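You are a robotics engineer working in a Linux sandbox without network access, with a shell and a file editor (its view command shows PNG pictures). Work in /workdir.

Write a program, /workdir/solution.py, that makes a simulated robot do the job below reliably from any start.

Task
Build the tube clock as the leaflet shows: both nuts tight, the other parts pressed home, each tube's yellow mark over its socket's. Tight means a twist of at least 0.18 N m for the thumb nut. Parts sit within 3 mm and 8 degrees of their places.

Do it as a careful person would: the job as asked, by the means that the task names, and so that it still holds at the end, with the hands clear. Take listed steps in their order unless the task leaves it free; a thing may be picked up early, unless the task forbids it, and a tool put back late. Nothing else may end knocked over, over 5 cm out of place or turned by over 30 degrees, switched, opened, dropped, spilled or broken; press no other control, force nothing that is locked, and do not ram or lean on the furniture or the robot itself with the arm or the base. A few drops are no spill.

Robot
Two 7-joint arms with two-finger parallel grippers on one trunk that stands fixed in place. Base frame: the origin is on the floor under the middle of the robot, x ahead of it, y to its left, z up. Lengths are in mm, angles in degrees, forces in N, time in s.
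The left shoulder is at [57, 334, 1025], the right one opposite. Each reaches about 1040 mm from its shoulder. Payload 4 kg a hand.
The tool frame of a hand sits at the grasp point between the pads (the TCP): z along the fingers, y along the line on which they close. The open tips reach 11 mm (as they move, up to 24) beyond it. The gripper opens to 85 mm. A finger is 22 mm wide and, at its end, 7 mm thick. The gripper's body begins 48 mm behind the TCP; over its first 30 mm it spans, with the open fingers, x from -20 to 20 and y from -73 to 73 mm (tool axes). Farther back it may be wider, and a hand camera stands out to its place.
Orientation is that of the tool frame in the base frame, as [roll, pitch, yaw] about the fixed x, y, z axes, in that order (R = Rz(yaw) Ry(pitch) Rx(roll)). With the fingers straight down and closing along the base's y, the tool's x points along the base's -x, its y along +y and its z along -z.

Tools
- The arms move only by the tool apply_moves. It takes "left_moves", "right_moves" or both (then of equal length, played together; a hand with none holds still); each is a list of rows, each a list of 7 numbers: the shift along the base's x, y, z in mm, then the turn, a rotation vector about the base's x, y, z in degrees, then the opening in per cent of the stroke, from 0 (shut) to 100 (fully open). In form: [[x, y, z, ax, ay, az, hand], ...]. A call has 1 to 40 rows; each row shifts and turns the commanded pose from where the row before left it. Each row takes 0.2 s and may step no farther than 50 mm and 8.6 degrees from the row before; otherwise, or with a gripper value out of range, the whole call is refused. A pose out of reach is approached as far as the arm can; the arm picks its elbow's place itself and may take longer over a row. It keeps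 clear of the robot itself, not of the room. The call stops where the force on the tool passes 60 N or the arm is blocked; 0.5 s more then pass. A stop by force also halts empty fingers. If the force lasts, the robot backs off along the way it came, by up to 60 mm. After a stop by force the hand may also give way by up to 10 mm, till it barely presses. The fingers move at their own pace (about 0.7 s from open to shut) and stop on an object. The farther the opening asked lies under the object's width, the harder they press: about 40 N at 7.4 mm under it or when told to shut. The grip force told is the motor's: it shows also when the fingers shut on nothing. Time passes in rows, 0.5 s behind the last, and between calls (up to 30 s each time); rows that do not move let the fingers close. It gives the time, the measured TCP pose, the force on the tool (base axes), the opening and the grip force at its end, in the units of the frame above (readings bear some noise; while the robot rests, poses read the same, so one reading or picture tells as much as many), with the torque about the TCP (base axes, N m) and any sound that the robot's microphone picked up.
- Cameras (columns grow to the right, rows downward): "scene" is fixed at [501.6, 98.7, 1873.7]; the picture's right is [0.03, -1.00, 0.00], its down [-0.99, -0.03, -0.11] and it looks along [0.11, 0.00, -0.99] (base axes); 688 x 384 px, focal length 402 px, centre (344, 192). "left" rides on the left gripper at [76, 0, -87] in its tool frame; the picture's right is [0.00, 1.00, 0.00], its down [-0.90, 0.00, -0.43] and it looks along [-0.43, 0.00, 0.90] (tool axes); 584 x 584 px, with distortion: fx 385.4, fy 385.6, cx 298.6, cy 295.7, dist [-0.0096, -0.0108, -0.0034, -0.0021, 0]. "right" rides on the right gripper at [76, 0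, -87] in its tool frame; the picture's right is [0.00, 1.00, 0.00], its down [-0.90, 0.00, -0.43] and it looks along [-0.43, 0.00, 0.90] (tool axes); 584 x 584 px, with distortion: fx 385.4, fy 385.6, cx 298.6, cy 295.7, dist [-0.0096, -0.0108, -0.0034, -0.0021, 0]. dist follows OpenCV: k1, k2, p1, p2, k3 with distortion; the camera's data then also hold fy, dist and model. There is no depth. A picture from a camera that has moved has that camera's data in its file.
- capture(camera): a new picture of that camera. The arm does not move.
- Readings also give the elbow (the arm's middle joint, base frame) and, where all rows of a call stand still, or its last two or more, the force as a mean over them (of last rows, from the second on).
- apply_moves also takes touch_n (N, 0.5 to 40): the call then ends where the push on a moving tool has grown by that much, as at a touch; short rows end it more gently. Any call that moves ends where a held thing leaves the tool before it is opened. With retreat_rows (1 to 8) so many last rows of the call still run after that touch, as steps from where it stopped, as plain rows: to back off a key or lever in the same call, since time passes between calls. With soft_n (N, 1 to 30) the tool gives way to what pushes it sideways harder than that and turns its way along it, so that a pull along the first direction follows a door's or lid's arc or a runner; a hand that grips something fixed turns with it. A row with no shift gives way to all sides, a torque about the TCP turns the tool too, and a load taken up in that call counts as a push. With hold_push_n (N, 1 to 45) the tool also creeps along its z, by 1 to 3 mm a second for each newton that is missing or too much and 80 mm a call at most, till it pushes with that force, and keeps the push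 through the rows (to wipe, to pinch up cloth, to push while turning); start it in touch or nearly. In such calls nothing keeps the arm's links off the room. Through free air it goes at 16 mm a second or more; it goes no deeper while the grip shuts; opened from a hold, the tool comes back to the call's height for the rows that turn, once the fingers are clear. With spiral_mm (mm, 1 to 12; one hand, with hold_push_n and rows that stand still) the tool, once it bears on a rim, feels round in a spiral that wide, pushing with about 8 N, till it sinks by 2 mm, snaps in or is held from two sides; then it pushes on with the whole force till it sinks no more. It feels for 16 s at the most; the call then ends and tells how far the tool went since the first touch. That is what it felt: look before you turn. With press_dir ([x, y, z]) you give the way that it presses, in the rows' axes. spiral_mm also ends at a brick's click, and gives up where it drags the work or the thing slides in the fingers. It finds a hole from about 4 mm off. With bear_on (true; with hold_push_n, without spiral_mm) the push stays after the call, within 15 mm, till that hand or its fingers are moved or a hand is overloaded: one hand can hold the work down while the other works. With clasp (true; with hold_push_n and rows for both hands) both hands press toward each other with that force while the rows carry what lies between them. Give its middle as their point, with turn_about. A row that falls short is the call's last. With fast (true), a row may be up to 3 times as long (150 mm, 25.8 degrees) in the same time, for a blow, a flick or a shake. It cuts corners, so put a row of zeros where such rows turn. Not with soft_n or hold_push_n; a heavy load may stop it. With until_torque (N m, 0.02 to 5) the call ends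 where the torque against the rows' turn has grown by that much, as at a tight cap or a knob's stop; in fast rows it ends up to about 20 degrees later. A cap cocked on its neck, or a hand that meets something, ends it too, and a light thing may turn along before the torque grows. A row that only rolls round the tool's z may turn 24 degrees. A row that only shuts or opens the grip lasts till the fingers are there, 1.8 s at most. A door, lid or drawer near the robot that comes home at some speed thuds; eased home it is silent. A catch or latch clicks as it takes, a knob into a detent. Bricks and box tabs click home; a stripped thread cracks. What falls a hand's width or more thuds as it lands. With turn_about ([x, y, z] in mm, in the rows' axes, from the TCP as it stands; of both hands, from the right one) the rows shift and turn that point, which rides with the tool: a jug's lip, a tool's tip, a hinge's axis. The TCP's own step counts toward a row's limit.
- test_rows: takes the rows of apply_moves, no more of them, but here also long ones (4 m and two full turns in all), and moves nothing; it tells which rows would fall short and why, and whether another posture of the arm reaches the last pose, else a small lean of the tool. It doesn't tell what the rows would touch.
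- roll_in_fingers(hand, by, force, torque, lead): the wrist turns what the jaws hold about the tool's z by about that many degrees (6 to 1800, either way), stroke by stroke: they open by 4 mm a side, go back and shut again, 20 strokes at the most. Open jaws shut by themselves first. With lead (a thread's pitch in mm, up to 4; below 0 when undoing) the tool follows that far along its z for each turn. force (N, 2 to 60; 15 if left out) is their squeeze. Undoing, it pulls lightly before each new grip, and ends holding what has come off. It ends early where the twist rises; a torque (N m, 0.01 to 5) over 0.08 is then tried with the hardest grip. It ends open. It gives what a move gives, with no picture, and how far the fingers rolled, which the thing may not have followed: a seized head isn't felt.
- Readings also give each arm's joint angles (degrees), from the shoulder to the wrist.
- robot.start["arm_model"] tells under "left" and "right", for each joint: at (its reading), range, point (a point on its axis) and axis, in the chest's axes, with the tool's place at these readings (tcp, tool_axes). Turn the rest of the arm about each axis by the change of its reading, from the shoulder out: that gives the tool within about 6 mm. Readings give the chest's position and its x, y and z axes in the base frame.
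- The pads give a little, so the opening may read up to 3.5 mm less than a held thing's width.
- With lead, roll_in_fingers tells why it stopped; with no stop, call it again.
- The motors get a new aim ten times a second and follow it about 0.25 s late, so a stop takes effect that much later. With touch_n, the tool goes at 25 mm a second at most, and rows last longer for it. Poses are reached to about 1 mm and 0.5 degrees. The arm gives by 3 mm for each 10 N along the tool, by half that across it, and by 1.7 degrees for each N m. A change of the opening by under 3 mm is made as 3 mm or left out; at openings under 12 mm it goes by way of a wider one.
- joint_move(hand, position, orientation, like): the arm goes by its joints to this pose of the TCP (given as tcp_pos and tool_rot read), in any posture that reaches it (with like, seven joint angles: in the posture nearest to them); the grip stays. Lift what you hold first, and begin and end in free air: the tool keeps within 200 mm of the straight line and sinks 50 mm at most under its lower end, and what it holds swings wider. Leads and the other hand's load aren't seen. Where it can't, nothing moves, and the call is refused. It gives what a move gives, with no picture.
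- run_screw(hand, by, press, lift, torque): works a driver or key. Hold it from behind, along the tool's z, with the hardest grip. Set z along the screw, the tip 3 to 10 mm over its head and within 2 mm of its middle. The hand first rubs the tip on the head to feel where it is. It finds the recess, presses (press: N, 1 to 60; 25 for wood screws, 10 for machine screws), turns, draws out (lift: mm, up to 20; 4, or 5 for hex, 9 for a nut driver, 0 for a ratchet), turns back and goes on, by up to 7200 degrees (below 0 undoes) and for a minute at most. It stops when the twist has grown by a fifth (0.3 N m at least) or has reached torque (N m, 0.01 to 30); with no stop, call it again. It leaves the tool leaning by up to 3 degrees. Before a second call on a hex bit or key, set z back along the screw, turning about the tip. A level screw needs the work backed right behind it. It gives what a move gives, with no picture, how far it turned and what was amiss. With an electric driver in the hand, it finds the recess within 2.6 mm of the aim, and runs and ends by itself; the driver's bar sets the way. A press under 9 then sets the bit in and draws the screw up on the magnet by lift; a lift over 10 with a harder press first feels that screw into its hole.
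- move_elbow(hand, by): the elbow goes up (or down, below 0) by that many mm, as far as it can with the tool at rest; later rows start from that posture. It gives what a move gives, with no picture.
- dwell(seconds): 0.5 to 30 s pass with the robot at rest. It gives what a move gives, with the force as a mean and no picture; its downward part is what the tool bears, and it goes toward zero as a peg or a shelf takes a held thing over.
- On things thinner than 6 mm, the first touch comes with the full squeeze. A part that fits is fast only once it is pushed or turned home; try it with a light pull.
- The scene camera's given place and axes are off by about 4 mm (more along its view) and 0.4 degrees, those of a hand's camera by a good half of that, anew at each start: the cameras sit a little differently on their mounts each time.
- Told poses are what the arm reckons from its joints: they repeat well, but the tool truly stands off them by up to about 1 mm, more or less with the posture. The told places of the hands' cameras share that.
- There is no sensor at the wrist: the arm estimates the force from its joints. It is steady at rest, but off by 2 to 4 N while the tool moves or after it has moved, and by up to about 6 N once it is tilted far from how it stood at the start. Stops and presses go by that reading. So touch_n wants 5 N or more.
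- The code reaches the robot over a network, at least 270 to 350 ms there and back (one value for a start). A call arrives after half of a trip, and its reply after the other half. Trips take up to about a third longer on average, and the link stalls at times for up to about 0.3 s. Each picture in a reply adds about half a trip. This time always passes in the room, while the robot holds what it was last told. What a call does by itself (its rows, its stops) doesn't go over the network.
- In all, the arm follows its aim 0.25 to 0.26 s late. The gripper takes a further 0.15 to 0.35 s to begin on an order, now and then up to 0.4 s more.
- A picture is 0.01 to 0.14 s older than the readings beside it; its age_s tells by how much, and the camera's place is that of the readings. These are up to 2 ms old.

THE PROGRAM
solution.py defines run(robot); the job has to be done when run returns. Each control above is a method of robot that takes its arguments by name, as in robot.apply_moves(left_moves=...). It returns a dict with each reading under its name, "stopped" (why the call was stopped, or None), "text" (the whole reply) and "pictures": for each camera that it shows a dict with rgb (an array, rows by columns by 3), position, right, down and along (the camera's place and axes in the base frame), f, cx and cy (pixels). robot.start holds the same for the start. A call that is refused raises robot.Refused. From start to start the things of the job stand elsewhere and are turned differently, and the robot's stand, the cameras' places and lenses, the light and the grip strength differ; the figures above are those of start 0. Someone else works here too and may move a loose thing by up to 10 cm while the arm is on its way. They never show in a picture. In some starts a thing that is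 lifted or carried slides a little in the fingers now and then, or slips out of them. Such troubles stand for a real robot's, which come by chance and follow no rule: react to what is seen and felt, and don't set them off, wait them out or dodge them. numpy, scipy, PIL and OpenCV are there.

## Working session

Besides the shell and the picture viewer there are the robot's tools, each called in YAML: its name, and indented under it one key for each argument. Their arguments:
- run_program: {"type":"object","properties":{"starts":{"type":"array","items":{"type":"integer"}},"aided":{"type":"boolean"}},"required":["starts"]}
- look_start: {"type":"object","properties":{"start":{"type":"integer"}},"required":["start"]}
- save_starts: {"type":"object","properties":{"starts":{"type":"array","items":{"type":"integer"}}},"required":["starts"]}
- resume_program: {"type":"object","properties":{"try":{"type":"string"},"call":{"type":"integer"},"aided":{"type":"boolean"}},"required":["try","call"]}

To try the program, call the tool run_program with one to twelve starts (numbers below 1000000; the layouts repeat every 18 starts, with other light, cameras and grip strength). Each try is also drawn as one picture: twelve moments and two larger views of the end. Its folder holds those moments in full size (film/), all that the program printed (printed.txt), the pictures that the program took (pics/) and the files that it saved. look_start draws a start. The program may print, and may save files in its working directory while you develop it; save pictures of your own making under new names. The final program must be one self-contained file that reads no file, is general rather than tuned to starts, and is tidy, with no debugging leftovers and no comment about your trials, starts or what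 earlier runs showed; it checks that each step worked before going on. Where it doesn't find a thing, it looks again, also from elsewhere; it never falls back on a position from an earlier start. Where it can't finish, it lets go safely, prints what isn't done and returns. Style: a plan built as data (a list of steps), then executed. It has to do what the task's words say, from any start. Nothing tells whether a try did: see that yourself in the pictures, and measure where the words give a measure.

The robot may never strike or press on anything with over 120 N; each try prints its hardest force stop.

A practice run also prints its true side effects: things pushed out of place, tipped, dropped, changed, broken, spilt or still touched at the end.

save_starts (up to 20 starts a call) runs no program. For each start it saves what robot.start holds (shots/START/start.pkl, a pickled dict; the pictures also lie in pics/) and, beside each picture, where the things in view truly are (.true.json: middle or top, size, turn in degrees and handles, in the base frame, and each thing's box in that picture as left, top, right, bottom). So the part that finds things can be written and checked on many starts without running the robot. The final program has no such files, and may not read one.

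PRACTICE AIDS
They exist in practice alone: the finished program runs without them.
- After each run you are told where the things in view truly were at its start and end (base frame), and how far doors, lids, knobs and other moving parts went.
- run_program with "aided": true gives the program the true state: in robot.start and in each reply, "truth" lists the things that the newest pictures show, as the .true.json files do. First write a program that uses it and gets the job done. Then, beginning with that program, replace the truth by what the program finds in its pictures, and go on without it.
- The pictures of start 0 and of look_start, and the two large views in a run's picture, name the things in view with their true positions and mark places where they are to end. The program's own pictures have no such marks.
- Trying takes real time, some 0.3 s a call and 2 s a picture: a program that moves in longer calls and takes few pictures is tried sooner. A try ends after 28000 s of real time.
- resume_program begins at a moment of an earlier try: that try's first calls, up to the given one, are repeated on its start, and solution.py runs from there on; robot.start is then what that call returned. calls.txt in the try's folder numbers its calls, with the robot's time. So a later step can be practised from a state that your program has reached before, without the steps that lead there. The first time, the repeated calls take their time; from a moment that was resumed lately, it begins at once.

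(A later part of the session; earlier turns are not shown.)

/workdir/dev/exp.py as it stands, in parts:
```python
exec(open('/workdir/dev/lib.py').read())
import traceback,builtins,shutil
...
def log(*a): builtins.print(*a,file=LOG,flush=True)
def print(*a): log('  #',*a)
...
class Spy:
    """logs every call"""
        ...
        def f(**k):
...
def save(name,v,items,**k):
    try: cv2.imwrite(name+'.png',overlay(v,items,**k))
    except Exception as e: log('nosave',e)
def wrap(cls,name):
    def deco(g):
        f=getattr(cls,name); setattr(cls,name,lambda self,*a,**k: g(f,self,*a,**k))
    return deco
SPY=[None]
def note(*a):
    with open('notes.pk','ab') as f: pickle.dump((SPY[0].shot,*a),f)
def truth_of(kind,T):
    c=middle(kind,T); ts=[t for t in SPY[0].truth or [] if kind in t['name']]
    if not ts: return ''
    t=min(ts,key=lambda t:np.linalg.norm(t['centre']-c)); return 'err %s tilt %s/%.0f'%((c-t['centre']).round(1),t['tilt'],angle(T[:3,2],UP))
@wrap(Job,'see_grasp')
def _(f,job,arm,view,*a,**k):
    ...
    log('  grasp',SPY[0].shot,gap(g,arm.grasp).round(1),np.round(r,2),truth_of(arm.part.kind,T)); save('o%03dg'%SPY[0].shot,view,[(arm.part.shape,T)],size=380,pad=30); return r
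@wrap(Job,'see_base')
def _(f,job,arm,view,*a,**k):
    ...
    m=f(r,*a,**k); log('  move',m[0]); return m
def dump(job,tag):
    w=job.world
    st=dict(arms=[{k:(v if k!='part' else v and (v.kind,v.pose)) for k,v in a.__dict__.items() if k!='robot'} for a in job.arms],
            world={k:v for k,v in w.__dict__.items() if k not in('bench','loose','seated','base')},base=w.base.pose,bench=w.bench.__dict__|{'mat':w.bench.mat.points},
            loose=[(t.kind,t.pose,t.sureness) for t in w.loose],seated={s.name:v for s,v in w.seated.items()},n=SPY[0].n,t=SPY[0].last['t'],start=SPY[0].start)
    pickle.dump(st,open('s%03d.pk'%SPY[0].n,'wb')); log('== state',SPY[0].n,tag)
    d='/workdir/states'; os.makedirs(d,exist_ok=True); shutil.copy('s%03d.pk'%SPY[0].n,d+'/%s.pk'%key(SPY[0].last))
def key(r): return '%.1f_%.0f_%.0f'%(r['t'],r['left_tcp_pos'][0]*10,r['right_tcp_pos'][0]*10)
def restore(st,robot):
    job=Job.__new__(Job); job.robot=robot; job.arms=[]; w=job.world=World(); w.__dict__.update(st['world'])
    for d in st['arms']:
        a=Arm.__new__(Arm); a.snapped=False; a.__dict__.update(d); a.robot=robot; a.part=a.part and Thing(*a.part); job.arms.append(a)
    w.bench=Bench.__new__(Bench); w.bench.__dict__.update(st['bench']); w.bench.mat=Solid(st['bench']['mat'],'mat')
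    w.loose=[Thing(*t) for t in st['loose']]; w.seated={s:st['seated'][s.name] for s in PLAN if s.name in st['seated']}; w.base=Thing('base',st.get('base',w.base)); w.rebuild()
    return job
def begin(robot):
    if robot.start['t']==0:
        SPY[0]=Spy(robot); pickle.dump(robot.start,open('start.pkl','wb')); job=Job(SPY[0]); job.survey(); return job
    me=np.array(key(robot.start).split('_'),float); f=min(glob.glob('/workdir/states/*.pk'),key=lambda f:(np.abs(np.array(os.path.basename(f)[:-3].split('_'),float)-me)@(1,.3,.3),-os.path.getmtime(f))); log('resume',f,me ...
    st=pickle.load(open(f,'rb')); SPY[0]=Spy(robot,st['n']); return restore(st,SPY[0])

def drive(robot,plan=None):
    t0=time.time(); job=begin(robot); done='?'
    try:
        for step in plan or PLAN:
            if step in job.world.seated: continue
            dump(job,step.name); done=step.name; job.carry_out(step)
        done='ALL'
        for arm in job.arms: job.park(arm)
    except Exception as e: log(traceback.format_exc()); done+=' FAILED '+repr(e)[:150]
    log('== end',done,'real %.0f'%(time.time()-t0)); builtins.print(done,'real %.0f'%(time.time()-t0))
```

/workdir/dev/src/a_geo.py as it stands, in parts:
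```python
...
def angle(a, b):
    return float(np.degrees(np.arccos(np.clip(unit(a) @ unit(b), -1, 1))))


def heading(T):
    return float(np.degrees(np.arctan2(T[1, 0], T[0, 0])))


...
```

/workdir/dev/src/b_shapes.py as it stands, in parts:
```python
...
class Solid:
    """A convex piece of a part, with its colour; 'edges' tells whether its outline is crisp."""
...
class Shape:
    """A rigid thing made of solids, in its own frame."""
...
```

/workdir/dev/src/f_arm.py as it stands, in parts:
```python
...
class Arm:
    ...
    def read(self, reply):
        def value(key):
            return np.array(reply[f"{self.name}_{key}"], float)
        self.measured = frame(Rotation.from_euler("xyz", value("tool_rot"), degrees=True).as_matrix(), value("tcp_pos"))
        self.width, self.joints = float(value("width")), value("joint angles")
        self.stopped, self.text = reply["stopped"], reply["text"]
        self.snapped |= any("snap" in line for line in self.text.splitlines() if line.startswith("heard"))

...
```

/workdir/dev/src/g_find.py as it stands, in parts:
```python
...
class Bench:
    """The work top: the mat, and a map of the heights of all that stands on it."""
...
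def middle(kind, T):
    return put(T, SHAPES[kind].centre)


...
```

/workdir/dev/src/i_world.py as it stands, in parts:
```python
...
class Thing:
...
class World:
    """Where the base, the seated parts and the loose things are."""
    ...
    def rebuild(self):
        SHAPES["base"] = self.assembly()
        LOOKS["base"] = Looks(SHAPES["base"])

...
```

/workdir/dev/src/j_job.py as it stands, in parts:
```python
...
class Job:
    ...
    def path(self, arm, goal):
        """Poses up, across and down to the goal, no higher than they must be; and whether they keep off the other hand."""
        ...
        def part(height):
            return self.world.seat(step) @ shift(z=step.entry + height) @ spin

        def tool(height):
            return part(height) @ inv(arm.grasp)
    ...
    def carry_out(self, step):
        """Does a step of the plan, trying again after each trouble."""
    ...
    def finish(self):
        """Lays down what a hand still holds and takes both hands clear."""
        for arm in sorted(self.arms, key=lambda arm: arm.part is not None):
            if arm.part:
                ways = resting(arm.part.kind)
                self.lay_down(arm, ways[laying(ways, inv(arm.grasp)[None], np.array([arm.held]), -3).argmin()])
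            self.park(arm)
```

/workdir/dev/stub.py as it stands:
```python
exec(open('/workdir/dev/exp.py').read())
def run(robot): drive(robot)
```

```bash
cd /workdir; python - <<'E'
p='dev/exp.py'; s=open(p).read()
i=s.index("@wrap(Job,'see_grasp')"); j=s.index("@wrap(Job,'see_base')")
s=s[:i]+'''@wrap(Arm,'look')
def _(f,arm):
    v=f(arm); v.n=SPY[0].shot; return v
@wrap(Job,'see_grasp')
def _(f,job,arm,*views):
    g=arm.grasp; t=time.time(); r=f(job,arm,*views); T=views[0].tool@arm.grasp; note('grasp',arm.part.kind,g,arm.grasp,[(v.n,v.T) for v in views])
    log('  grasp',[v.n for v in views],gap(g,arm.grasp).round(1),np.round(r,2),truth_of(arm.part.kind,T),'%.0fs'%(time.time()-t))
    for v in views: save('o%03dg'%v.n,v,[(arm.part.shape,T)],size=380,pad=30)
    return r
@wrap(Job,'views_of_seat')
def _(f,job,arm,step,T,watched):
    vs=f(job,arm,step,T,watched); note('seat',step.name,T,job.world.base.pose,[(v.n,v.T) for v in vs])
    if watched: log('  watch',*([vs[1].n,gap(vs[1].tool@arm.partner.mount,vs[1].T).round(1)] if len(vs)>1 else ['LOST']))
    return vs
@wrap(Job,'post_watch')
def _(f,job,arm,step,T,tools):
    r=f(job,arm,step,T,tools); e=(arm.partner.pose@MOUNT)[:3,3]-T[:3,3]; log('  post',r,'az %.0f dip %.0f far %.0f'%(np.degrees(np.arctan2(-e[1],-e[0])),90-angle(e,UP),np.linalg.norm(e))); return r
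'''+s[j:]
s=s.replace("return 'err %s tilt %s/%.0f'%((c-t['centre']).round(1),t['tilt'],angle(T[:3,2],UP))","return 'err %s tilt %s/%.0f'%((c-t['centre']).round(1),t['tilt'],angle(T[:3,2],UP))+(' yaw %s/%.0f'%(t.get('yaw'),heading(T)) if kind in('tube',*MODULES) else '')")
i=s.index("def dump(job,tag)"); 
s=s[:i]+'''def dump(job,tag):
    w=job.world
    if not w.base: return
    st=dict(arms=[{k:(v if k!='part' else v and (v.kind,v.pose)) for k,v in a.__dict__.items() if k not in('robot','partner')} for a in job.arms],
            world={k:v for k,v in w.__dict__.items() if k not in('bench','loose','seated','base','bumps')},bumps=[([s.points for s in sh.solids],T) for sh,T in w.bumps],base=w.base.pose,bench=w.bench.__dict__|{'mat':w.bench.mat.points},
            loose=[(t.kind,t.pose,t.sureness) for t in w.loose],seated={s.name:v for s,v in w.seated.items()},fast=[s.name for s in job.fast],n=SPY[0].n,t=SPY[0].last['t'],start=SPY[0].start)
    pickle.dump(st,open('s%03d.pk'%SPY[0].n,'wb')); log('== state',SPY[0].n,tag,'real %.0f'%(time.time()-T0))
    d='/workdir/states'; os.makedirs(d,exist_ok=True); shutil.copy('s%03d.pk'%SPY[0].n,d+'/%s.pk'%key(SPY[0].last))
@wrap(Job,'survey')
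def _(f,job):
    f(job); dump(job,'survey'); log('  stock',*['%s%s%.2f'%(t.kind[:2],middle(t.kind,t.pose)[:2].astype(int),t.sureness) for t in job.world.loose])
def key(r): return '%.1f_%.0f_%.0f'%(r['t'],r['left_tcp_pos'][0]*10,r['right_tcp_pos'][0]*10)
def begin(robot):
    if robot.start['t']==0:
        SPY[0]=Spy(robot); pickle.dump(robot.start,open('start.pkl','wb')); return Job(SPY[0])
    me=np.array(key(robot.start).split('_'),float); f=min(glob.glob('/workdir/states/*.pk'),key=lambda f:(np.abs(np.array(os.path.basename(f)[:-3].split('_'),float)-me)@(1,.3,.3),-os.path.getmtime(f))); log('resume',f,me)
    st=pickle.load(open(f,'rb')); SPY[0]=Spy(robot,st['n']); return restore(st,SPY[0])
T0=time.time()
def drive(robot,plan=None):
    job=begin(robot); done='?'; step=None
    try:
        for step in plan or PLAN:
            if step in job.world.seated: continue
            dump(job,step.name); done=step.name; job.carry_out(step)
        done='ALL'
    except Exception as e: log(traceback.format_exc()); done+=' FAILED '+repr(e)[:150]
    try: job.finish()
    except Exception as e: log(traceback.format_exc()); done+=' FINISH '+repr(e)[:100]
    log('== end',done,'real %.0f'%(time.time()-T0)); builtins.print(done,'real %.0f'%(time.time()-T0))
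'''
open(p,'w').write(s)
p='dev/lib.py'; s=open(p).read()
s+='''def restore(st,robot=None):
    job=Job.__new__(Job); job.arms=[]; w=job.world=World(); w.__dict__.update(st['world'])
    for d in st['arms']:
        a=Arm.__new__(Arm); a.snapped=False; a.__dict__.update(d); a.robot=robot; a.part=a.part and Thing(*a.part); job.arms.append(a)
    job.arms[0].partner,job.arms[1].partner=job.arms[::-1]
    w.bench=Bench.__new__(Bench); w.bench.misled=[]; w.bench.__dict__.update(st['bench']); w.bench.mat=Solid(st['bench']['mat'],'mat')
    w.bumps=[(Shape([Solid(p,'black') for p in ps]),T) for ps,T in st.get('bumps',[])]
    w.loose=[Thing(*t) for t in st['loose']]; w.seated={s:st['seated'][s.name] for s in PLAN if s.name in st['seated']}; w.base=Thing('base',st.get('base',w.base)); w.rebuild()
    job.fast={s for s in PLAN if s.name in st.get('fast',st['seated'])}
    return job
def job_of(R,n): return restore(pickle.load(open(glob.glob('/workdir/runs/'+R)[0]+'/s%03d.pk'%n,'rb')))
'''
open(p,'w').write(s)
E
cat dev/stub.py; cat solution.py; cat dev/brief.sh dev/troubles.sh dev/show.py; python -c "
import pickle;p=pickle.load(open('/workdir/runs/017_start2/c100.pkl','rb')) if 0 else None
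import glob;f=sorted(glob.glob('/workdir/runs/017_start2/c[0-9]*.pkl'))[-1];print([t for t in pickle.load(open(f,'rb'))['truth'] if 'tube' in t['name']][:2])"; python -m pyflakes --version 2>&1 | head -1
```

```text
exec(open('/workdir/dev/exp.py').read())
def run(robot): drive(robot)
exec(open('/workdir/dev/exp.py').read())
def run(robot): drive(robot)
# brief.sh RUN [from-pattern] [to-pattern]: log without plain moves
awk -v a="${2:-== state}" -v b="${3:-ZZZZ}" '$0~a{on=1} on&&$0~b{exit} on' runs/$1*/log.txt | grep -v -E '^[0-9]+ apply [lr] \[' | cut -c1-${W:-190}
# troubles.sh RUN: troubles per try
for d in $(ls -d runs/$1_start* | sort -V); do echo "-- $d grip $(grep -oE ' w [0-9.]+ [0-9]{2} ' $d/log.txt | awk '{print $3}' | sort | uniq -c | sort -rn | head -1 | awk '{print $2}')"; awk '/^[0-9]+ /{n=$1} /^  # [a-z ]+( [0-9])?: /{sub(/^  # /,""); if($0==last){c++} else {if(last)printf "%s%s\n",(c?" x" c+1:""),""; printf "  %s %s",n,substr($0,1,90); c=0}; last=$0} END{if(last)print (c?" x" c+1:"")}' $d/log.txt; done
import sys,glob,cv2,numpy as np,pickle,os
# show.py RUN cols size names...   (names: 031l, 040g, c045 ...)
R=(glob.glob('/workdir/runs/'+sys.argv[1]) or glob.glob('/workdir/runs/'+sys.argv[1]+'*'))[0]; cols=int(sys.argv[2]); S=int(sys.argv[3]); ims=[]
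for n in sys.argv[4:]:
    for f in sorted(glob.glob(f'{R}/{n}.pkl' if n[0]=='c' else f'{R}/o{n}.png')):
        im=pickle.load(open(f,'rb'))['pic']['rgb'][:,:,::-1] if n[0]=='c' else cv2.imread(f)[::-1,::-1]
        im=cv2.resize(im,(S,S),interpolation=cv2.INTER_AREA if im.shape[0]>S else cv2.INTER_CUBIC); cv2.putText(im,os.path.basename(f)[:-4],(3,14),0,0.5,(0,255,255)); ims.append(im)
M=np.zeros((-(-len(ims)//cols)*S,min(cols,len(ims))*S,3),np.uint8)
for k,i in enumerate(ims): M[k//cols*S:k//cols*S+S,k%cols*S:k%cols*S+S]=i
cv2.imwrite('/workdir/pics/a.png',M)
[{'name': 'number tube', 'centre': [732.0, 440.0, 772.0], 'size': [21.0, 21.0, 70.0], 'yaw': -141.0, 'tilt': 91, 'foot_top_z': [759.0, 785.0]}, {'name': 'number tube', 'centre': [522.0, 490.0, 772.0], 'size': [21.0, 21.0, 70.0], 'yaw': -57.0, 'tilt': 91, 'foot_top_z': [759.0, 785.0]}]
python3.13: No module named pyflakes
```

```bash
cd /workdir; cat > solution.py <<'E'
exec(open('/workdir/dev/exp.py').read())
def run(robot): drive(robot,[s for s in PLAN if s.name in('driver module','tube 1','tube 2','tube 5')])
E
```

```text
(no output)
```

run_program:
  starts: [1,2,4]
  aided: true

```text
start 1: the program ran to its end; ended at 329 s after 153 calls; force stops 0; side effects: nx tube2 is still touched; picture: runs/019_start1/film.png
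truly, at the start (base frame, mm): cover plate middle [667.0, -320.0, 776.0], turned -90.0 degrees; driver module middle [510.0, -372.0, 770.0], turned -93.0 degrees; timer module middle [522.0, -251.0, 769.0], turned -93.0 degrees; power module middle [547.0, -469.0, 769.0], turned -126.0 degrees; thumb nut middle [503.0, -129.0, 769.0], turned -89.0 degrees; setting knob middle [568.0, -326.0, 770.0], turned 87.0 degrees; colon lamp middle [512.0, 164.0, 793.0], turned -90.0 degrees; thumb nut middle [496.0, -49.0, 769.0], turned -153.0 degrees; setting knob middle [457.0, -429.0, 770.0], turned -117.0 degrees; colon lamp middle [582.0, 164.0, 793.0], turned -90.0 degrees; number tube middle [682.0, 143.0, 772.0], turned -144.0 degrees; number tube middle [640.0, 208.0, 772.0], turned -135.0 degrees; number tube middle [515.0, 4.0, 772.0], turned 98.0 degrees; number tube middle [628.0, 282.0, 772.0], turned -57.0 degrees; number tube middle [520.0, 86.0, 772.0], turned -158.0 degrees; number tube middle [679.0, 275.0, 772.0], turned -91.0 degrees
truly, at the end (base frame, mm): cover plate middle [667.0, -320.0, 776.0], turned -90.0 degrees; driver module middle [633.0, 14.0, 802.0], turned -89.0 degrees; timer module middle [522.0, -251.0, 769.0], turned -93.0 degrees; power module middle [547.0, -469.0, 769.0], turned -126.0 degrees; thumb nut middle [503.0, -129.0, 769.0], turned -89.0 degrees; setting knob middle [568.0, -326.0, 770.0], turned 87.0 degrees; colon lamp middle [512.0, 164.0, 793.0], turned -90.0 degrees; thumb nut middle [496.0, -49.0, 769.0], turned -153.0 degrees; setting knob middle [457.0, -429.0, 770.0], turned -117.0 degrees; number tube middle [683.0, 141.0, 772.0], turned -62.0 degrees; number tube middle [581.0, 7.0, 972.0], turned 91.0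 degrees; number tube middle [514.0, 4.0, 772.0], turned 179.0 degrees; number tube middle [520.0, 85.0, 772.0], turned -76.0 degrees; number tube middle [677.0, 275.0, 772.0], turned -173.0 degrees; clock base middle [608.0, -49.0, 799.0], turned -88.0 degrees; project board middle [582.0, -50.0, 762.0], turned -90.0 degrees
tube 1 FAILED Trouble("the tube 1 couldn't be fitted") FINISH Trouble('the left arm refused a move: it found no way there; nothing moved') real 637

start 2: the program ran to its end; ended at 1286 s after 563 calls; force stops 0; side effects: nx tube4 is still touched; picture: runs/019_start2/film.png
truly, at the start (base frame, mm): cover plate middle [717.0, -170.0, 776.0], turned -90.0 degrees; driver module middle [541.0, 107.0, 770.0], turned 162.0 degrees; timer module middle [599.0, -142.0, 769.0], turned 137.0 degrees; power module middle [612.0, -292.0, 773.0], turned -23.0 degrees; thumb nut middle [504.0, -71.0, 769.0], turned 109.0 degrees; setting knob middle [659.0, -207.0, 770.0], turned 18.0 degrees; colon lamp middle [562.0, 314.0, 793.0], turned -90.0 degrees; thumb nut middle [567.0, 41.0, 769.0], turned 118.0 degrees; setting knob middle [590.0, -212.0, 770.0], turned -4.0 degrees; colon lamp middle [632.0, 314.0, 793.0], turned -90.0 degrees; number tube middle [732.0, 440.0, 772.0], turned -141.0 degrees; number tube middle [522.0, 490.0, 772.0], turned -57.0 degrees; number tube middle [597.0, 256.0, 772.0], turned -135.0 degrees; number tube middle [663.0, 572.0, 760.0], turned 141.0 degrees; number tube middle [747.0, 296.0, 772.0], turned -34.0 degrees; number tube middle [594.0, 516.0, 770.0], turned 114.0 degrees
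truly, at the end (base frame, mm): cover plate middle [717.0, -170.0, 776.0], turned -90.0 degrees; driver module middle [689.0, 163.0, 802.0], turned -90.0 degrees; timer module middle [599.0, -142.0, 769.0], turned 137.0 degrees; power module middle [612.0, -292.0, 773.0], turned -23.0 degrees; thumb nut middle [504.0, -71.0, 769.0], turned 109.0 degrees; setting knob middle [659.0, -207.0, 770.0], turned 18.0 degrees; colon lamp middle [562.0, 314.0, 793.0], turned -90.0 degrees; setting knob middle [590.0, -212.0, 770.0], turned -4.0 degrees; colon lamp middle [632.0, 314.0, 793.0], turned -90.0 degrees; number tube middle [732.0, 440.0, 772.0], turned -141.0 degrees; number tube middle [522.0, 490.0, 772.0], turned -57.0 degrees; number tube middle [597.0, 256.0, 772.0], turned -135.0 degrees; number tube middle [608.0, -100.0, 895.0], turned 140.0 degrees; number tube middle [747.0, 296.0, 772.0], turned -34.0 degrees; number tube middle [594.0, 516.0, 770.0], turned 114.0 degrees; clock base middle [662.0, 100.0, 799.0], turned -90.0 degrees
tube 1 FAILED Trouble("the tube 1 couldn't be fitted") FINISH Trouble('the left arm refused a move: it found no way there; nothing moved') real 2472

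start 4: the program ran to its end; ended at 1335 s after 581 calls; force stops 0; side effects: nx tube6 is still touched; picture: runs/019_start4/film.png
truly, at the start (base frame, mm): cover plate middle [667.0, -270.0, 776.0], turned -90.0 degrees; driver module middle [490.0, -19.0, 770.0], turned -77.0 degrees; timer module middle [469.0, -190.0, 769.0], turned -66.0 degrees; power module middle [475.0, -142.0, 773.0], turned -83.0 degrees; thumb nut middle [462.0, 73.0, 769.0], turned -18.0 degrees; setting knob middle [560.0, -226.0, 770.0], turned -90.0 degrees; colon lamp middle [512.0, 214.0, 793.0], turned -90.0 degrees; thumb nut middle [502.0, -367.0, 769.0], turned 109.0 degrees; setting knob middle [453.0, -357.0, 770.0], turned -66.0 degrees; colon lamp middle [582.0, 214.0, 793.0], turned -90.0 degrees; number tube middle [547.0, 365.0, 772.0], turned -10.0 degrees; number tube middle [661.0, 161.0, 772.0], turned -115.0 degrees; number tube middle [810.0, -27.0, 760.0], turned 159.0 degrees; number tube middle [660.0, 379.0, 772.0], turned -49.0 degrees; number tube middle [513.0, 131.0, 772.0], turned 57.0 degrees; number tube middle [461.0, 321.0, 771.0], turned -61.0 degrees
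truly, at the end (base frame, mm): cover plate middle [667.0, -270.0, 776.0], turned -90.0 degrees; driver module middle [639.0, 63.0, 802.0], turned -90.0 degrees; timer module middle [469.0, -190.0, 769.0], turned -66.0 degrees; power module middle [475.0, -142.0, 773.0], turned -83.0 degrees; thumb nut middle [462.0, 73.0, 769.0], turned -18.0 degrees; setting knob middle [560.0, -226.0, 770.0], turned -90.0 degrees; thumb nut middle [502.0, -367.0, 769.0], turned 109.0 degrees; setting knob middle [453.0, -357.0, 770.0], turned -66.0 degrees; number tube middle [547.0, 365.0, 772.0], turned -10.0 degrees; number tube middle [661.0, 161.0, 772.0], turned -115.0 degrees; number tube middle [810.0, -27.0, 760.0], turned 159.0 degrees; number tube middle [660.0, 379.0, 772.0], turned -49.0 degrees; number tube middle [513.0, 131.0, 772.0], turned 57.0 degrees; number tube middle [516.0, 16.0, 865.0], turned -55.0 degrees; project board middle [582.0, 0.0, 762.0], turned -90.0 degrees; clock base middle [612.0, 0.0, 799.0], turned -90.0 degrees
truly, parts that move: blue press top turns from 0 (shut) to 20 (open) degrees: 0 at the start, 0 to 0 on the way, 0 at the end
tube 1 FAILED Trouble("the tube 1 couldn't be fitted") FINISH Trouble('the left arm refused a move: it found no way there; nothing moved') real 2508
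```

```bash
cd /workdir; bash dev/troubles.sh 019; W=200 bash dev/brief.sh 019_start1 'state.*survey' | head -90
```

```text
-- runs/019_start1 grip 33
  114 tube 1: the left arm refused a move: it found no way there; nothing moved x9
-- runs/019_start2 grip 42
  121 tube 1: no hold was found in which to seat the tube x8
  560 tube 1: the left arm refused a move: it found no way there; nothing moved
-- runs/019_start4 grip 37
  121 tube 1: no hold was found in which to seat the tube x9
== state 31 survey real 187
  stock pl[ 667 -320]1.14 ra[510 241]0.88 ra[582 241]0.80 la[581 163]0.78 la[511 163]0.77 tu[639 207]1.04 tu[678 275]1.01 tu[682 142]1.01 tu[627 282]1.00 tu[519  85]0.99 tu[515   4]0.91 dr[ 510 -372]1
  pick 0.0 right tilt 1 w 24 gape 16.0 flaw 0.0 0s
  locate 34 driver 8 [ 0.1 -0.5  0.2 -1.4  0.6 -0.1] 1.09 err [ 1.1 -0.4 -0.3] tilt 0/0 yaw -93.0/-93 0s
  pick 0.0 right tilt 0 w 24 gape 16.0 flaw 0.0 0s
  locate 36 driver 8 [-0.1 -0.   0.1  0.1  0.   0.3] 1.03 err [ 1.  -0.4 -0.2] tilt 0/0 yaw -93.0/-93 0s
  pick 0.0 right tilt 0 w 24 gape 16.0 flaw 0.0 0s
38 apply r touch_n=8 [510.4, -372.8, 786.6] F [0.8, -0.2, 1.2] M [0.07, 0.02, 0.08] w 40.5 0 J [-30, 103, 32, 42, 64] t 92
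  grasp [41] [ 0.4 -0.   0.4 -0.   0.2  0.1] 0.48 err [0.9 0.  0.2] tilt 0/0 yaw -93.0/-93 0s
  move seat
  post True az -90 dip 32 far 310
  base 44 [ 0.7 -0.5 -0.4 -0. ] 0.77 [614.3 -50.2 761.9] [[612.0, -50.0]]
  watch 45 [ 0.7 -0.6 -0.7 -0.1 -0.  -0. ]
  grasp [44, 45] [ 0.1  0.1 -0.3  0.  -0.3  0.2] 0.7 err [ 1.4 -0.   0.4] tilt 1/0 yaw -90.0/-90 1s
46 apply r touch_n=10 [639.1, 12.2, 833.8] F [1.9, -0.6, 1.5] M [0.13, 0.14, 0.11] w 24.1 33 J [-32, 42, 29, 78, 48] t 110
  base 47 [-0.2  0.1  0.   0. ] 0.81 [614.2 -50.1 762. ] []
  watch 48 [ 0.5 -0.5 -0.9 -0.2 -0.1 -0. ]
  grasp [47, 48] [-0.1 -0.1  0.2  0.1 -0.1 -0.1] 0.64 err [ 0.6  0.  -0.4] tilt 0/0 yaw -90.0/-90 1s
49 apply r touch_n=10 [639.8, 12.5, 828.0] F [0.8, -0.1, 0.7] M [0.08, 0.11, 0.06] w 24.1 33 J [-32, 43, 29, 78, 48] t 113
  base 50 [ 0.  -0.1  0.1 -0. ] 0.8 [614.2 -50.3 762. ] []
  watch 51 [ 0.7 -0.8 -0.7 -0.1 -0.1 -0.1]
  grasp [50, 51] [ 0.5  0.  -0.6  0.   0.7  0. ] 0.66 err [1.  0.4 0.4] tilt 0/0 yaw -90.0/-90 1s
52 apply r touch_n=7 [640.6, 12.2, 824.5] F [1.5, 0.2, 1.3] M [-0.05, 0.21, 0.05] w 24.1 32 J [-31, 43, 29, 77, 48] t 118
    > stopped in row 9 (right hand): TOUCH
  # touch [ 0.4  0.3  6.2  0.4  0.2 -0. ]
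53 apply r hold_push_n=10 press_dir=[0, 0, -1] spiral_mm=2 [638.8, 12.7, 820.1] F [5.8, -4.3, 10.1] M [0.13, -0.03, 0.17] w 24.1 33 J [-30, 44, 28, 75, 47] t 135
    > the right tool went since the first touch: [-2.0, 0.5, -4.8]
  # spiral [-1.1  0.7  1.8  0.2 -0.4 -0.4]
54 apply r hold_push_n=32 press_dir=[0, 0, -1] [638.9, 12.5, 818.6] F [0.2, -8.3, 29.3] M [0.13, 0.23, 0.13] w 24.1 33 J [-30, 45, 28, 75, 47] t 137
    > heard: snap
  # pushed 0.3
  base 57 [-4.3  0.6  0.   1.6] 0.67 [609.9 -49.7 762. ] []
  watch 58 [ 0.8 -1.3 -0.7 -0.1 -0.  -0. ]
  # confirm [-0.   0.9  1.7  1.   0.4 -0.4] 0.74 [np.float64(0.76), np.float64(0.55)]  True
== state 59 tube 1 real 342
  pick 4.9 left tilt 0 w 20.2 gape 16.0 flaw 0.0 0s
  pick 5.5 left tilt 16 w 20.2 gape 16.0 flaw 0.0 0s
  pick 8.2 left tilt 2 w 18.0 gape 16.0 flaw 0.2 1s
  pick 8.5 left tilt 1 w 18.0 gape 16.0 flaw 0.2 1s
  pick 8.3 left tilt 16 w 18.0 gape 16.0 flaw 0.1 1s
  pick 5.1 left tilt 0 w 20.2 gape 10.0 flaw 0.4 0s
  locate 62 tube 8 [ 1.6 -0.9 -0.4 13.2 13.5 -0.2] 0.94 err [ 0.4 -0.2  0.2] tilt 91/90 yaw -52.0/-45 0s
  pick 4.9 left tilt 0 w 20.2 gape 16.0 flaw 0.0 0s
  locate 64 tube 8 [-0.1 -0.   0.4 -8.1 -8.2 -0. ] 1.06 err [ 0.3 -0.2  0.5] tilt 91/90 yaw -52.0/-44 0s
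  pick 4.9 left tilt 0 w 20.2 gape 16.0 flaw 0.0 0s
66 apply l touch_n=8 [653.5, 218.6, 790.5] F [0.1, 1.0, 1.9] M [-0.04, 0.02, 0.04] w 36.4 0 J [-35, 68, 33, 63, 104] t 168
  grasp [69] [ 0.3  0.  -0.   0.   0.2  0.3] 0.79 err [-0.4  0.2  0.6] tilt 91/90 yaw -54.0/-45 0s
  move pass
  grasp [73, 74] [  -0.2   -0.    -0.5 -163.5   -0.7   -1.3] 0.35 err [-0.6  0.3  0.1] tilt 48/48 yaw 65.0/-94 1s
  move pass
  grasp [80, 81] [ -0.2   0.    1.2 124.5   0.9   1.3] 0.46 err [-0.2  0.6 -0.5] tilt 78/77 yaw 157.0/63 1s
  move pass
  grasp [87, 88] [   0.3   -0.    -1.3 -118.5   -0.7   -1.2] 0.4 err [-0.3  0.1  0.1] tilt 49/49 yaw 61.0/-92 1s
  move pass
  grasp [94, 95] [ -0.4   0.    1.5 123.    0.6   1.2] 0.46 err [-0.5  1.2 -0.6] tilt 77/76 yaw 156.0/77 1s
  move pass
  grasp [101, 102] [   0.1   -0.1   -0.8 -118.5   -0.5   -0.6] 0.48 err [0.1 0.3 0.5] tilt 50/50 yaw 59.0/-88 1s
  move pass
  grasp [108, 109] [ -0.5   0.1   1.3 121.5   0.2   0.9] 0.48 err [-0.2  0.7 -1.1] tilt 76/76 yaw 155.0/83 1s
  move pass
    > left hand out of reach, approached as far as the arm can: row 33 (row 33: joint 5, 7 at its end (1 is at the shoulder); short by 6.0 mm and 8.0 degrees)
114 joint_move REFUSED it found no way there; nothing moved
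  # tube 1: the left arm refused a move: it found no way there; nothing moved
  move pass
    > left hand out of reach, approached as far as the arm can: row 2 (row 2: joint 5, 7 at its end (1 is at the shoulder); short by 13.0 mm and 8.0 degrees)
118 joint_move REFUSED it found no way there; nothing moved
  # tube 1: the left arm refused a move: it found no way there; nothing moved
  move pass
    > left hand out of reach, approached as far as the arm can: row 1 (row 1: joint 5, 7 at its end (1 is at the shoulder); short by 12.0 mm and 7.0 degrees)
123 joint_move REFUSED it found no way there; nothing moved
  # tube 1: the left arm refused a move: it found no way there; nothing moved
  move pass
    > left hand out of reach, approached as far as the arm can: row 1 (row 1: joint 5, 7 at its end (1 is at the shoulder); short by 13.0 mm and 8.0 degrees)
127 joint_move REFUSED it found no way there; nothing moved
  # tube 1: the left arm refused a move: it found no way there; nothing moved
  move pass
    > left hand out of reach, approached as far as the arm can: row 1 (row 1: joint 5, 7 at its end (1 is at the shoulder); short by 13.0 mm and 8.0 degrees)
132 joint_move REFUSED it found no way there; nothing moved
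  # tube 1: the left arm refused a move: it found no way there; nothing moved
  move pass
    > left hand out of reach, approached as far as the arm can: row 1 (row 1: joint 5, 7 at its end (1 is at the shoulder); short by 13.0 mm and 8.0 degrees)
136 joint_move REFUSED it found no way there; nothing moved
  # tube 1: the left arm refused a move: it found no way there; nothing moved
  move pass
    > left hand out of reach, approached as far as the arm can: row 1 (row 1: joint 5, 7 at its end (1 is at the shoulder); short by 13.0 mm and 8.0 degrees)
141 joint_move REFUSED it found no way there; nothing moved
  # tube 1: the left arm refused a move: it found no way there; nothing moved
  move pass
    > left hand out of reach, approached as far as the arm can: row 1 (row 1: joint 5, 7 at its end (1 is at the shoulder); short by 13.0 mm and 8.0 degrees)
145 joint_move REFUSED it found no way there; nothing moved
```

```bash
cd /workdir; python dev/show.py 019_start1 4 380 064l 069g 073g 074g 080g 081g 087g 088g
```

```text
(no output)
```

View /workdir/pics/a.png

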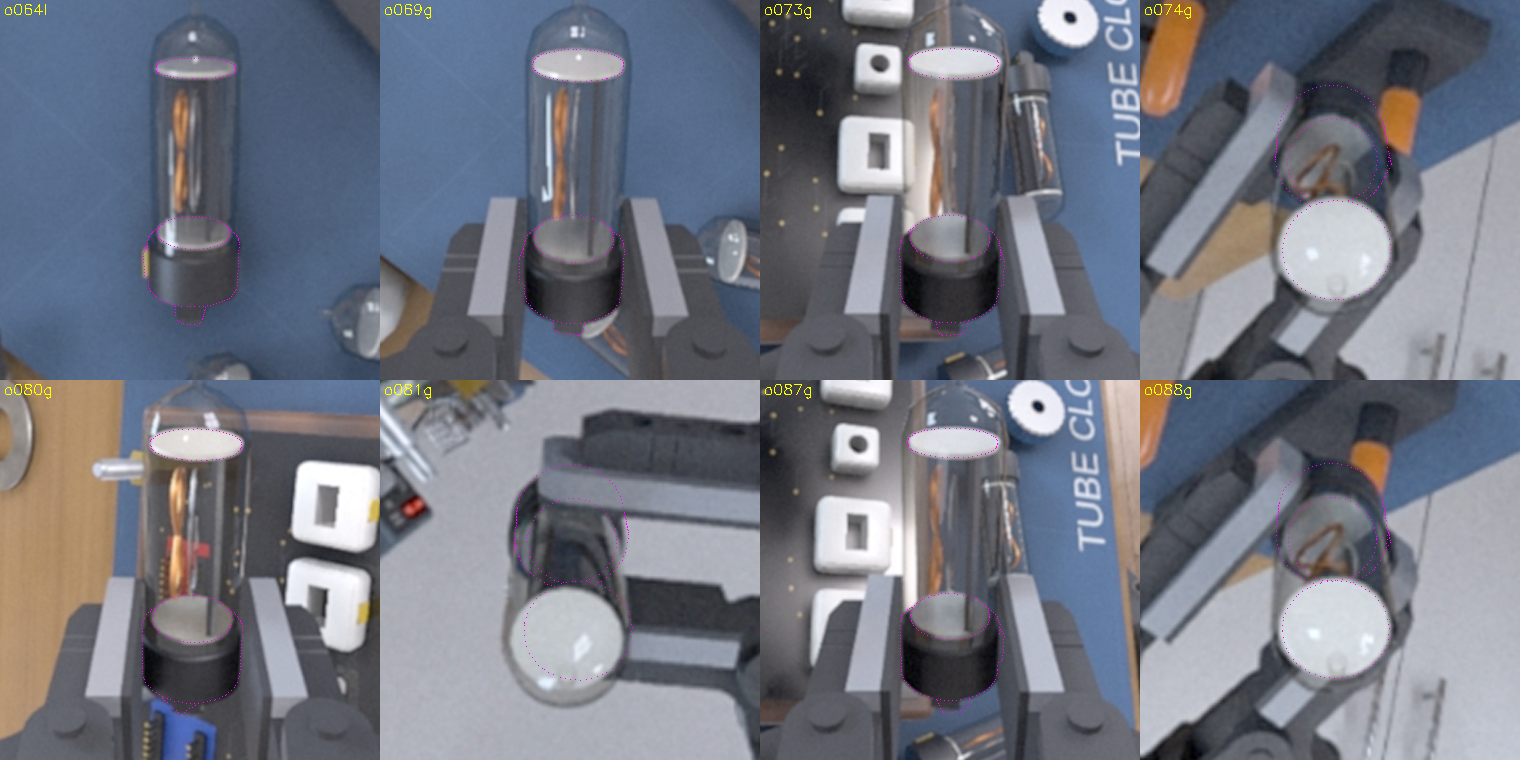

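```bash
cd /workdir; grep -E '^(6[6-9]|7[0-9]|8[0-9]|9[0-9]|1[01][0-9]) ' runs/019_start1/log.txt | cut -c1-150; python -c "
import pickle;s=pickle.load(open('/workdir/runs/019_start1/start.pkl','rb'));print(s['arm_model']['left']['range'],s['arm_model']['right']['range'])"; grep -n -B6 -A3 REFUSED runs/019_start2/log.txt | head -30 | cut -c1-200
```

```text
66 apply l touch_n=8 [653.5, 218.6, 790.5] F [0.1, 1.0, 1.9] M [-0.04, 0.02, 0.04] w 36.4 0 J [-35, 68, 33, 63, 104] t 168
67 apply l [653.5, 218.5, 790.7] F [0.4, 1.2, 0.6] w 20.4 33 J [-35, 68, 33, 62, 104] t 170
68 apply l [653.2, 218.2, 819.7] F [2.5, 1.0, 0.1] w 20.4 33 J [-37, 67, 34, 66, 104] t 172
70 apply l [571.0, 75.0, 871.6] F [-0.9, 0.7, -0.6] w 20.4 33 J [-50, 79, -5, 54, 78] t 177
71 apply r [591.5, -48.9, 963.1] F [1.1, 1.5, -0.8] w 58.1 0 J [-16, 70, -37, 71, -55] t 181
72 apply r [583.0, -2.7, 923.1] F [0.9, 0.7, 0.3] w 58.1 0 J [-16, 73, -38, 64, -54] t 183
75 apply r [592.7, -45.4, 964.6] F [1.6, 1.0, 0.7] w 58.1 0 J [-16, 70, -37, 72, -55] t 187
76 apply r [419.2, -479.7, 1060.0] F [0.2, 0.0, 0.2] w 58.1 0 J [-9, 91, 2, 77, 21] t 190
77 apply l [560.1, -128.8, 879.9] F [2.7, 4.0, -0.2] w 20.4 33 J [37, 100, -13, 2, 47] t 193
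78 apply r [555.5, -281.8, 900.1] F [1.1, 2.6, 0.6] w 58.1 0 J [-5, 88, -61, 88, -70] t 198
79 apply r [562.0, -223.2, 886.9] F [0.5, 1.4, 0.5] w 58.1 0 J [-8, 92, -65, 82, -68] t 199
82 apply r [556.0, -282.2, 900.1] F [1.2, 3.5, 0.7] w 58.1 0 J [-5, 88, -61, 88, -70] t 203
83 apply r [420.4, -480.6, 1060.3] F [1.6, -0.2, 0.1] w 58.1 0 J [-10, 90, 2, 78, 21] t 208
84 apply l [571.5, 73.8, 872.7] F [-0.4, 1.1, -0.8] w 20.7 32 J [-49, 74, -6, 61, 74] t 211
85 apply r [601.9, -47.6, 961.3] F [0.8, 0.7, -1.4] w 58.1 0 J [-15, 61, -36, 79, -55] t 215
86 apply r [588.0, -4.9, 921.0] F [0.4, 0.3, 0.3] w 58.1 0 J [-16, 66, -37, 71, -54] t 217
89 apply r [602.8, -47.6, 961.2] F [0.7, 0.4, 0.1] w 58.1 0 J [-15, 61, -36, 79, -55] t 221
90 apply r [419.7, -478.0, 1058.9] F [1.0, -0.5, -0.1] w 58.1 0 J [-9, 91, 2, 77, 21] t 225
91 apply l [559.7, -128.8, 879.1] F [1.9, 2.7, -0.5] w 20.7 33 J [35, 99, -6, 3, 40] t 228
92 apply r [557.6, -283.1, 901.6] F [1.2, 2.1, 1.2] w 58.1 0 J [-6, 87, -60, 88, -67] t 233
93 apply r [562.8, -224.8, 887.8] F [1.2, 1.7, 0.6] w 58.1 0 J [-8, 91, -64, 81, -65] t 235
96 apply r [558.2, -283.4, 902.5] F [0.5, 2.9, 1.7] w 58.1 0 J [-6, 87, -60, 88, -67] t 238
97 apply r [419.7, -480.9, 1060.6] F [1.4, -0.5, -0.1] w 58.1 0 J [-10, 91, 2, 78, 21] t 243
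98 apply l [570.6, 74.7, 872.3] F [-0.1, 0.1, 0.9] w 20.7 33 J [-48, 71, -7, 64, 73] t 246
99 apply r [605.4, -48.6, 960.1] F [0.5, 0.7, -1.0] w 58.1 0 J [-15, 58, -36, 82, -54] t 250
100 apply r [590.0, -2.5, 919.9] F [1.4, 0.7, 0.1] w 58.1 0 J [-16, 62, -37, 74, -52] t 252
103 apply r [606.7, -45.0, 959.3] F [1.6, 1.4, -0.4] w 58.1 0 J [-15, 57, -36, 82, -54] t 255
104 apply r [421.1, -478.8, 1058.4] F [0.9, 0.3, 0.9] w 58.1 0 J [-11, 91, 2, 78, 20] t 259
105 apply l [560.5, -129.4, 880.7] F [2.0, 2.0, 2.0] w 20.7 33 J [30, 97, 13, 6, 22] t 262
106 apply r [558.8, -282.4, 905.1] F [0.8, 2.4, 0.8] w 58.1 0 J [-6, 86, -59, 87, -65] t 268
107 apply r [565.6, -223.2, 889.2] F [0.4, 2.0, 1.3] w 58.1 0 J [-8, 90, -63, 81, -63] t 270
110 apply r [560.3, -281.4, 904.5] F [1.6, 2.6, 1.1] w 57.5 0 J [-6, 86, -59, 87, -65] t 273
111 apply r [420.1, -479.5, 1060.8] F [1.5, -0.2, 0.6] w 58.1 0 J [-11, 91, 2, 78, 20] t 278
112 apply l [566.8, 20.5, 882.0] F [-0.7, 2.6, -0.6] w 20.4 33 J [-60, 99, 174, -20, 176] t 287
113 apply l [566.7, 19.9, 979.6] F [1.1, 1.2, -2.8] w 20.4 33 J [-64, 96, 172, -30, 169] t 289
114 joint_move REFUSED it found no way there; nothing moved
115 apply r [420.1, -479.4, 1070.5] F [1.6, 0.8, 0.0] w 58.1 0 J [-11, 89, 2, 79, 20] t 290
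116 apply l [566.8, 25.2, 970.1] F [0.2, 0.6, -1.4] w 20.4 33 J [-66, 95, 175, -31, 176] t 292
117 apply l [566.9, 24.9, 979.9] F [-0.5, 2.9, -1.1] w 20.4 33 J [-66, 94, 175, -32, 175] t 293
118 joint_move REFUSED it found no way there; nothing moved
119 apply r [420.2, -479.5, 1080.0] F [1.6, -0.3, 0.3] w 84.7 0 J [-10, 88, 2, 81, 20] t 295
[[-175.0, 175.0], [-126.0, 126.0], [-175.0, 175.0], [2.0, 145.0], [-175.0, 175.0], [-117.0, 117.0], [-175.0, 175.0]] [[-175.0, 175.0], [-126.0, 126.0], [-175.0, 175.0], [2.0, 145.0], [-175.0, 175.0], [-117.0, 117.0], [-175.0, 175.0]]
575-  move pass
576-557 apply r [418.9, -479.7, 1058.9] F [-1.2, -0.1, 1.8] w 58.5 0 J [18, 92, -3, 78, 26] t 1279
577-558 apply l [601.4, -74.7, 873.3] F [1.1, 0.7, 0.7] w 20.4 42 J [-72, 90, -97, -41, 175] t 1282
578-    > left hand out of reach, approached as far as the arm can: row 4 (row 4: joint 7 at its end (1 is at the shoulder); short by 7.0 mm and 3.0 degrees)
579-559 apply l [601.2, -74.3, 895.3] F [1.1, -1.2, 1.4] w 20.4 42 J [-89, 89, -87, -58, 176] t 1283
580-    > left hand out of reach, approached as far as the arm can: row 1 (row 1: joint 7 at its end (1 is at the shoulder); short by 13.0 mm and 0.0 degrees)
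581:560 joint_move REFUSED it found no way there; nothing moved
582-  # tube 1: the left arm refused a move: it found no way there; nothing moved
583-Traceback (most recent call last):
584-  File "<string>", line 94, in drive
--
587-<run_path>.Trouble: the tube 1 couldn't be fitted
588-
589-561 apply l [601.0, -74.3, 895.2] F [1.1, -1.1, 1.4] w 20.4 42 J [-89, 89, -87, -58, 176] t 1284
590-    > left hand out of reach, approached as far as the arm can: row 1 (row 1: joint 7 at its end (1 is at the shoulder); short by 6.0 mm and 8.0 degrees)
591-562 apply l [601.1, -74.1, 900.5] F [2.9, -1.4, 0.2] w 20.4 42 J [-87, 89, -90, -56, 176] t 1286
592-    > left hand out of reach, approached as far as the arm can: row 1 (row 1: joint 7 at its end (1 is at the shoulder); short by 37.0 mm and 0.0 degrees)
593:563 joint_move REFUSED it found no way there; nothing moved
594-Traceback (most recent call last):
595-  File "/workdir/dev/src/f_arm.py", line 50, in call
596-    reply = getattr(self.robot, control)(**arguments)
```

```bash
cd /workdir; cat > /tmp/j6.py <<'E'
import re,glob,numpy as np
for f in sorted(glob.glob('/workdir/runs/01[79]_start*/log.txt')):
    J=np.array([[int(x) for x in m.split(',')] for m in re.findall(r' J \[([^\]]*)\]',open(f).read())])
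    print(f[14:26],len(J),'J6<20:',(J[:,3]<20).sum(),'<0:',(J[:,3]<0).sum(),'J5 range',J[:,2].min(),J[:,2].max(),'J3',J[:,0].min(),J[:,0].max(),'oor',open(f).read().count('out of reach'))
E
python /tmp/j6.py; grep -h -c 'joint' runs/018*/log.txt; grep -h 'joint' runs/018*/log.txt | head -4 | cut -c1-200; python -c "
import pickle;s=pickle.load(open('/workdir/runs/019_start1/start.pkl','rb'));print(s['arm_model']['left']); print(s.keys())"
```

```text
017_start0/l 297 J6<20: 0 <0: 0 J5 range -56 58 J3 -81 29 oor 0
017_start1/l 324 J6<20: 0 <0: 0 J5 range -77 46 J3 -54 36 oor 0
017_start11/ 224 J6<20: 0 <0: 0 J5 range -73 51 J3 -62 58 oor 0
017_start12/ 328 J6<20: 12 <0: 0 J5 range -76 76 J3 -50 67 oor 0
017_start16/ 478 J6<20: 0 <0: 0 J5 range -83 61 J3 -67 55 oor 2
017_start17/ 7 J6<20: 0 <0: 0 J5 range -1 9 J3 -32 -2 oor 0
017_start2/l 272 J6<20: 0 <0: 0 J5 range -58 56 J3 -70 40 oor 1
017_start4/l 46 J6<20: 0 <0: 0 J5 range -12 30 J3 -17 13 oor 0
017_start5/l 347 J6<20: 11 <0: 8 J5 range -176 52 J3 -52 28 oor 1
017_start6/l 14 J6<20: 0 <0: 0 J5 range -6 76 J3 3 130 oor 2
017_start7/l 47 J6<20: 0 <0: 0 J5 range -25 27 J3 -44 2 oor 0
017_start9/l 477 J6<20: 0 <0: 0 J5 range -105 65 J3 -92 33 oor 0
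019_start1/l 103 J6<20: 23 <0: 20 J5 range -65 176 J3 -66 37 oor 10
019_start2/l 395 J6<20: 8 <0: 6 J5 range -97 50 J3 -89 42 oor 4
019_start4/l 408 J6<20: 35 <0: 29 J5 range -77 154 J3 -84 110 oor 2
2
2
2 joint l [420.5, 479.9, 1059.6] F [2.0, 0.1, -0.1] w 85.2 0 J [-73, 90, 25, 83, -3] t 15
4 joint r [419.8, -479.8, 1059.7] F [-0.7, -0.3, 0.6] w 85.2 0 J [-72, 89, 25, 83, -3] t 26
2 joint l [420.2, 479.4, 1059.5] F [0.7, 0.3, -0.6] w 85.1 0 J [-73, 90, 25, 83, -4] t 15
4 joint r [419.7, -480.2, 1060.4] F [1.7, -0.3, 0.6] w 85.1 0 J [-73, 89, 25, 83, -3] t 25
{'at': [-11.88, 28.01, -43.28, 83.27, 19.35, 76.34, 147.41], 'range': [[-175.0, 175.0], [-126.0, 126.0], [-175.0, 175.0], [2.0, 145.0], [-175.0, 175.0], [-117.0, 117.0], [-175.0, 175.0]], 'point': [[60.0, 330.0, -128.4], [58.9, 335.3, 0.0], [154.3, 361.8, 185.7], [248.1, 376.8, 373.5], [415.9, 262.4, 326.4], [502.6, 206.8, 301.4], [502.5, 206.6, 133.9]], 'axis': [[0.0, 0.0, -1.0], [-0.2058, 0.9786, 0.0], [0.4595, 0.0967, 0.8829], [0.4425, 0.837, -0.322], [0.8187, -0.5236, -0.236], [0.5388, 0.8424, 0.0001], [0.0002, 0.0, -1.0]], 'slides': [False, False, False, False, False, False, False], 'tcp': [502.5, 206.6, -8.1], 'tool_axes': [[-1.0, 0.0001, -0.0002], [0.0001, 1.0, 0.0], [0.0002, 0.0, -1.0]]}
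dict_keys(['stopped', 'text', 't', 'left_tcp_pos', 'left_tool_rot', 'left_contact_force', 'left_torque', 'left_width', 'left_gripper_force', 'left_joint angles', 'left_elbow', 'right_tcp_pos', 'right_tool_rot', 'right_contact_force', 'right_torque', 'right_width', 'right_gripper_force', 'right_joint angles', 'right_elbow', 'chest position', 'chest axes', 'truth', 'pictures', 'arm_model'])
```

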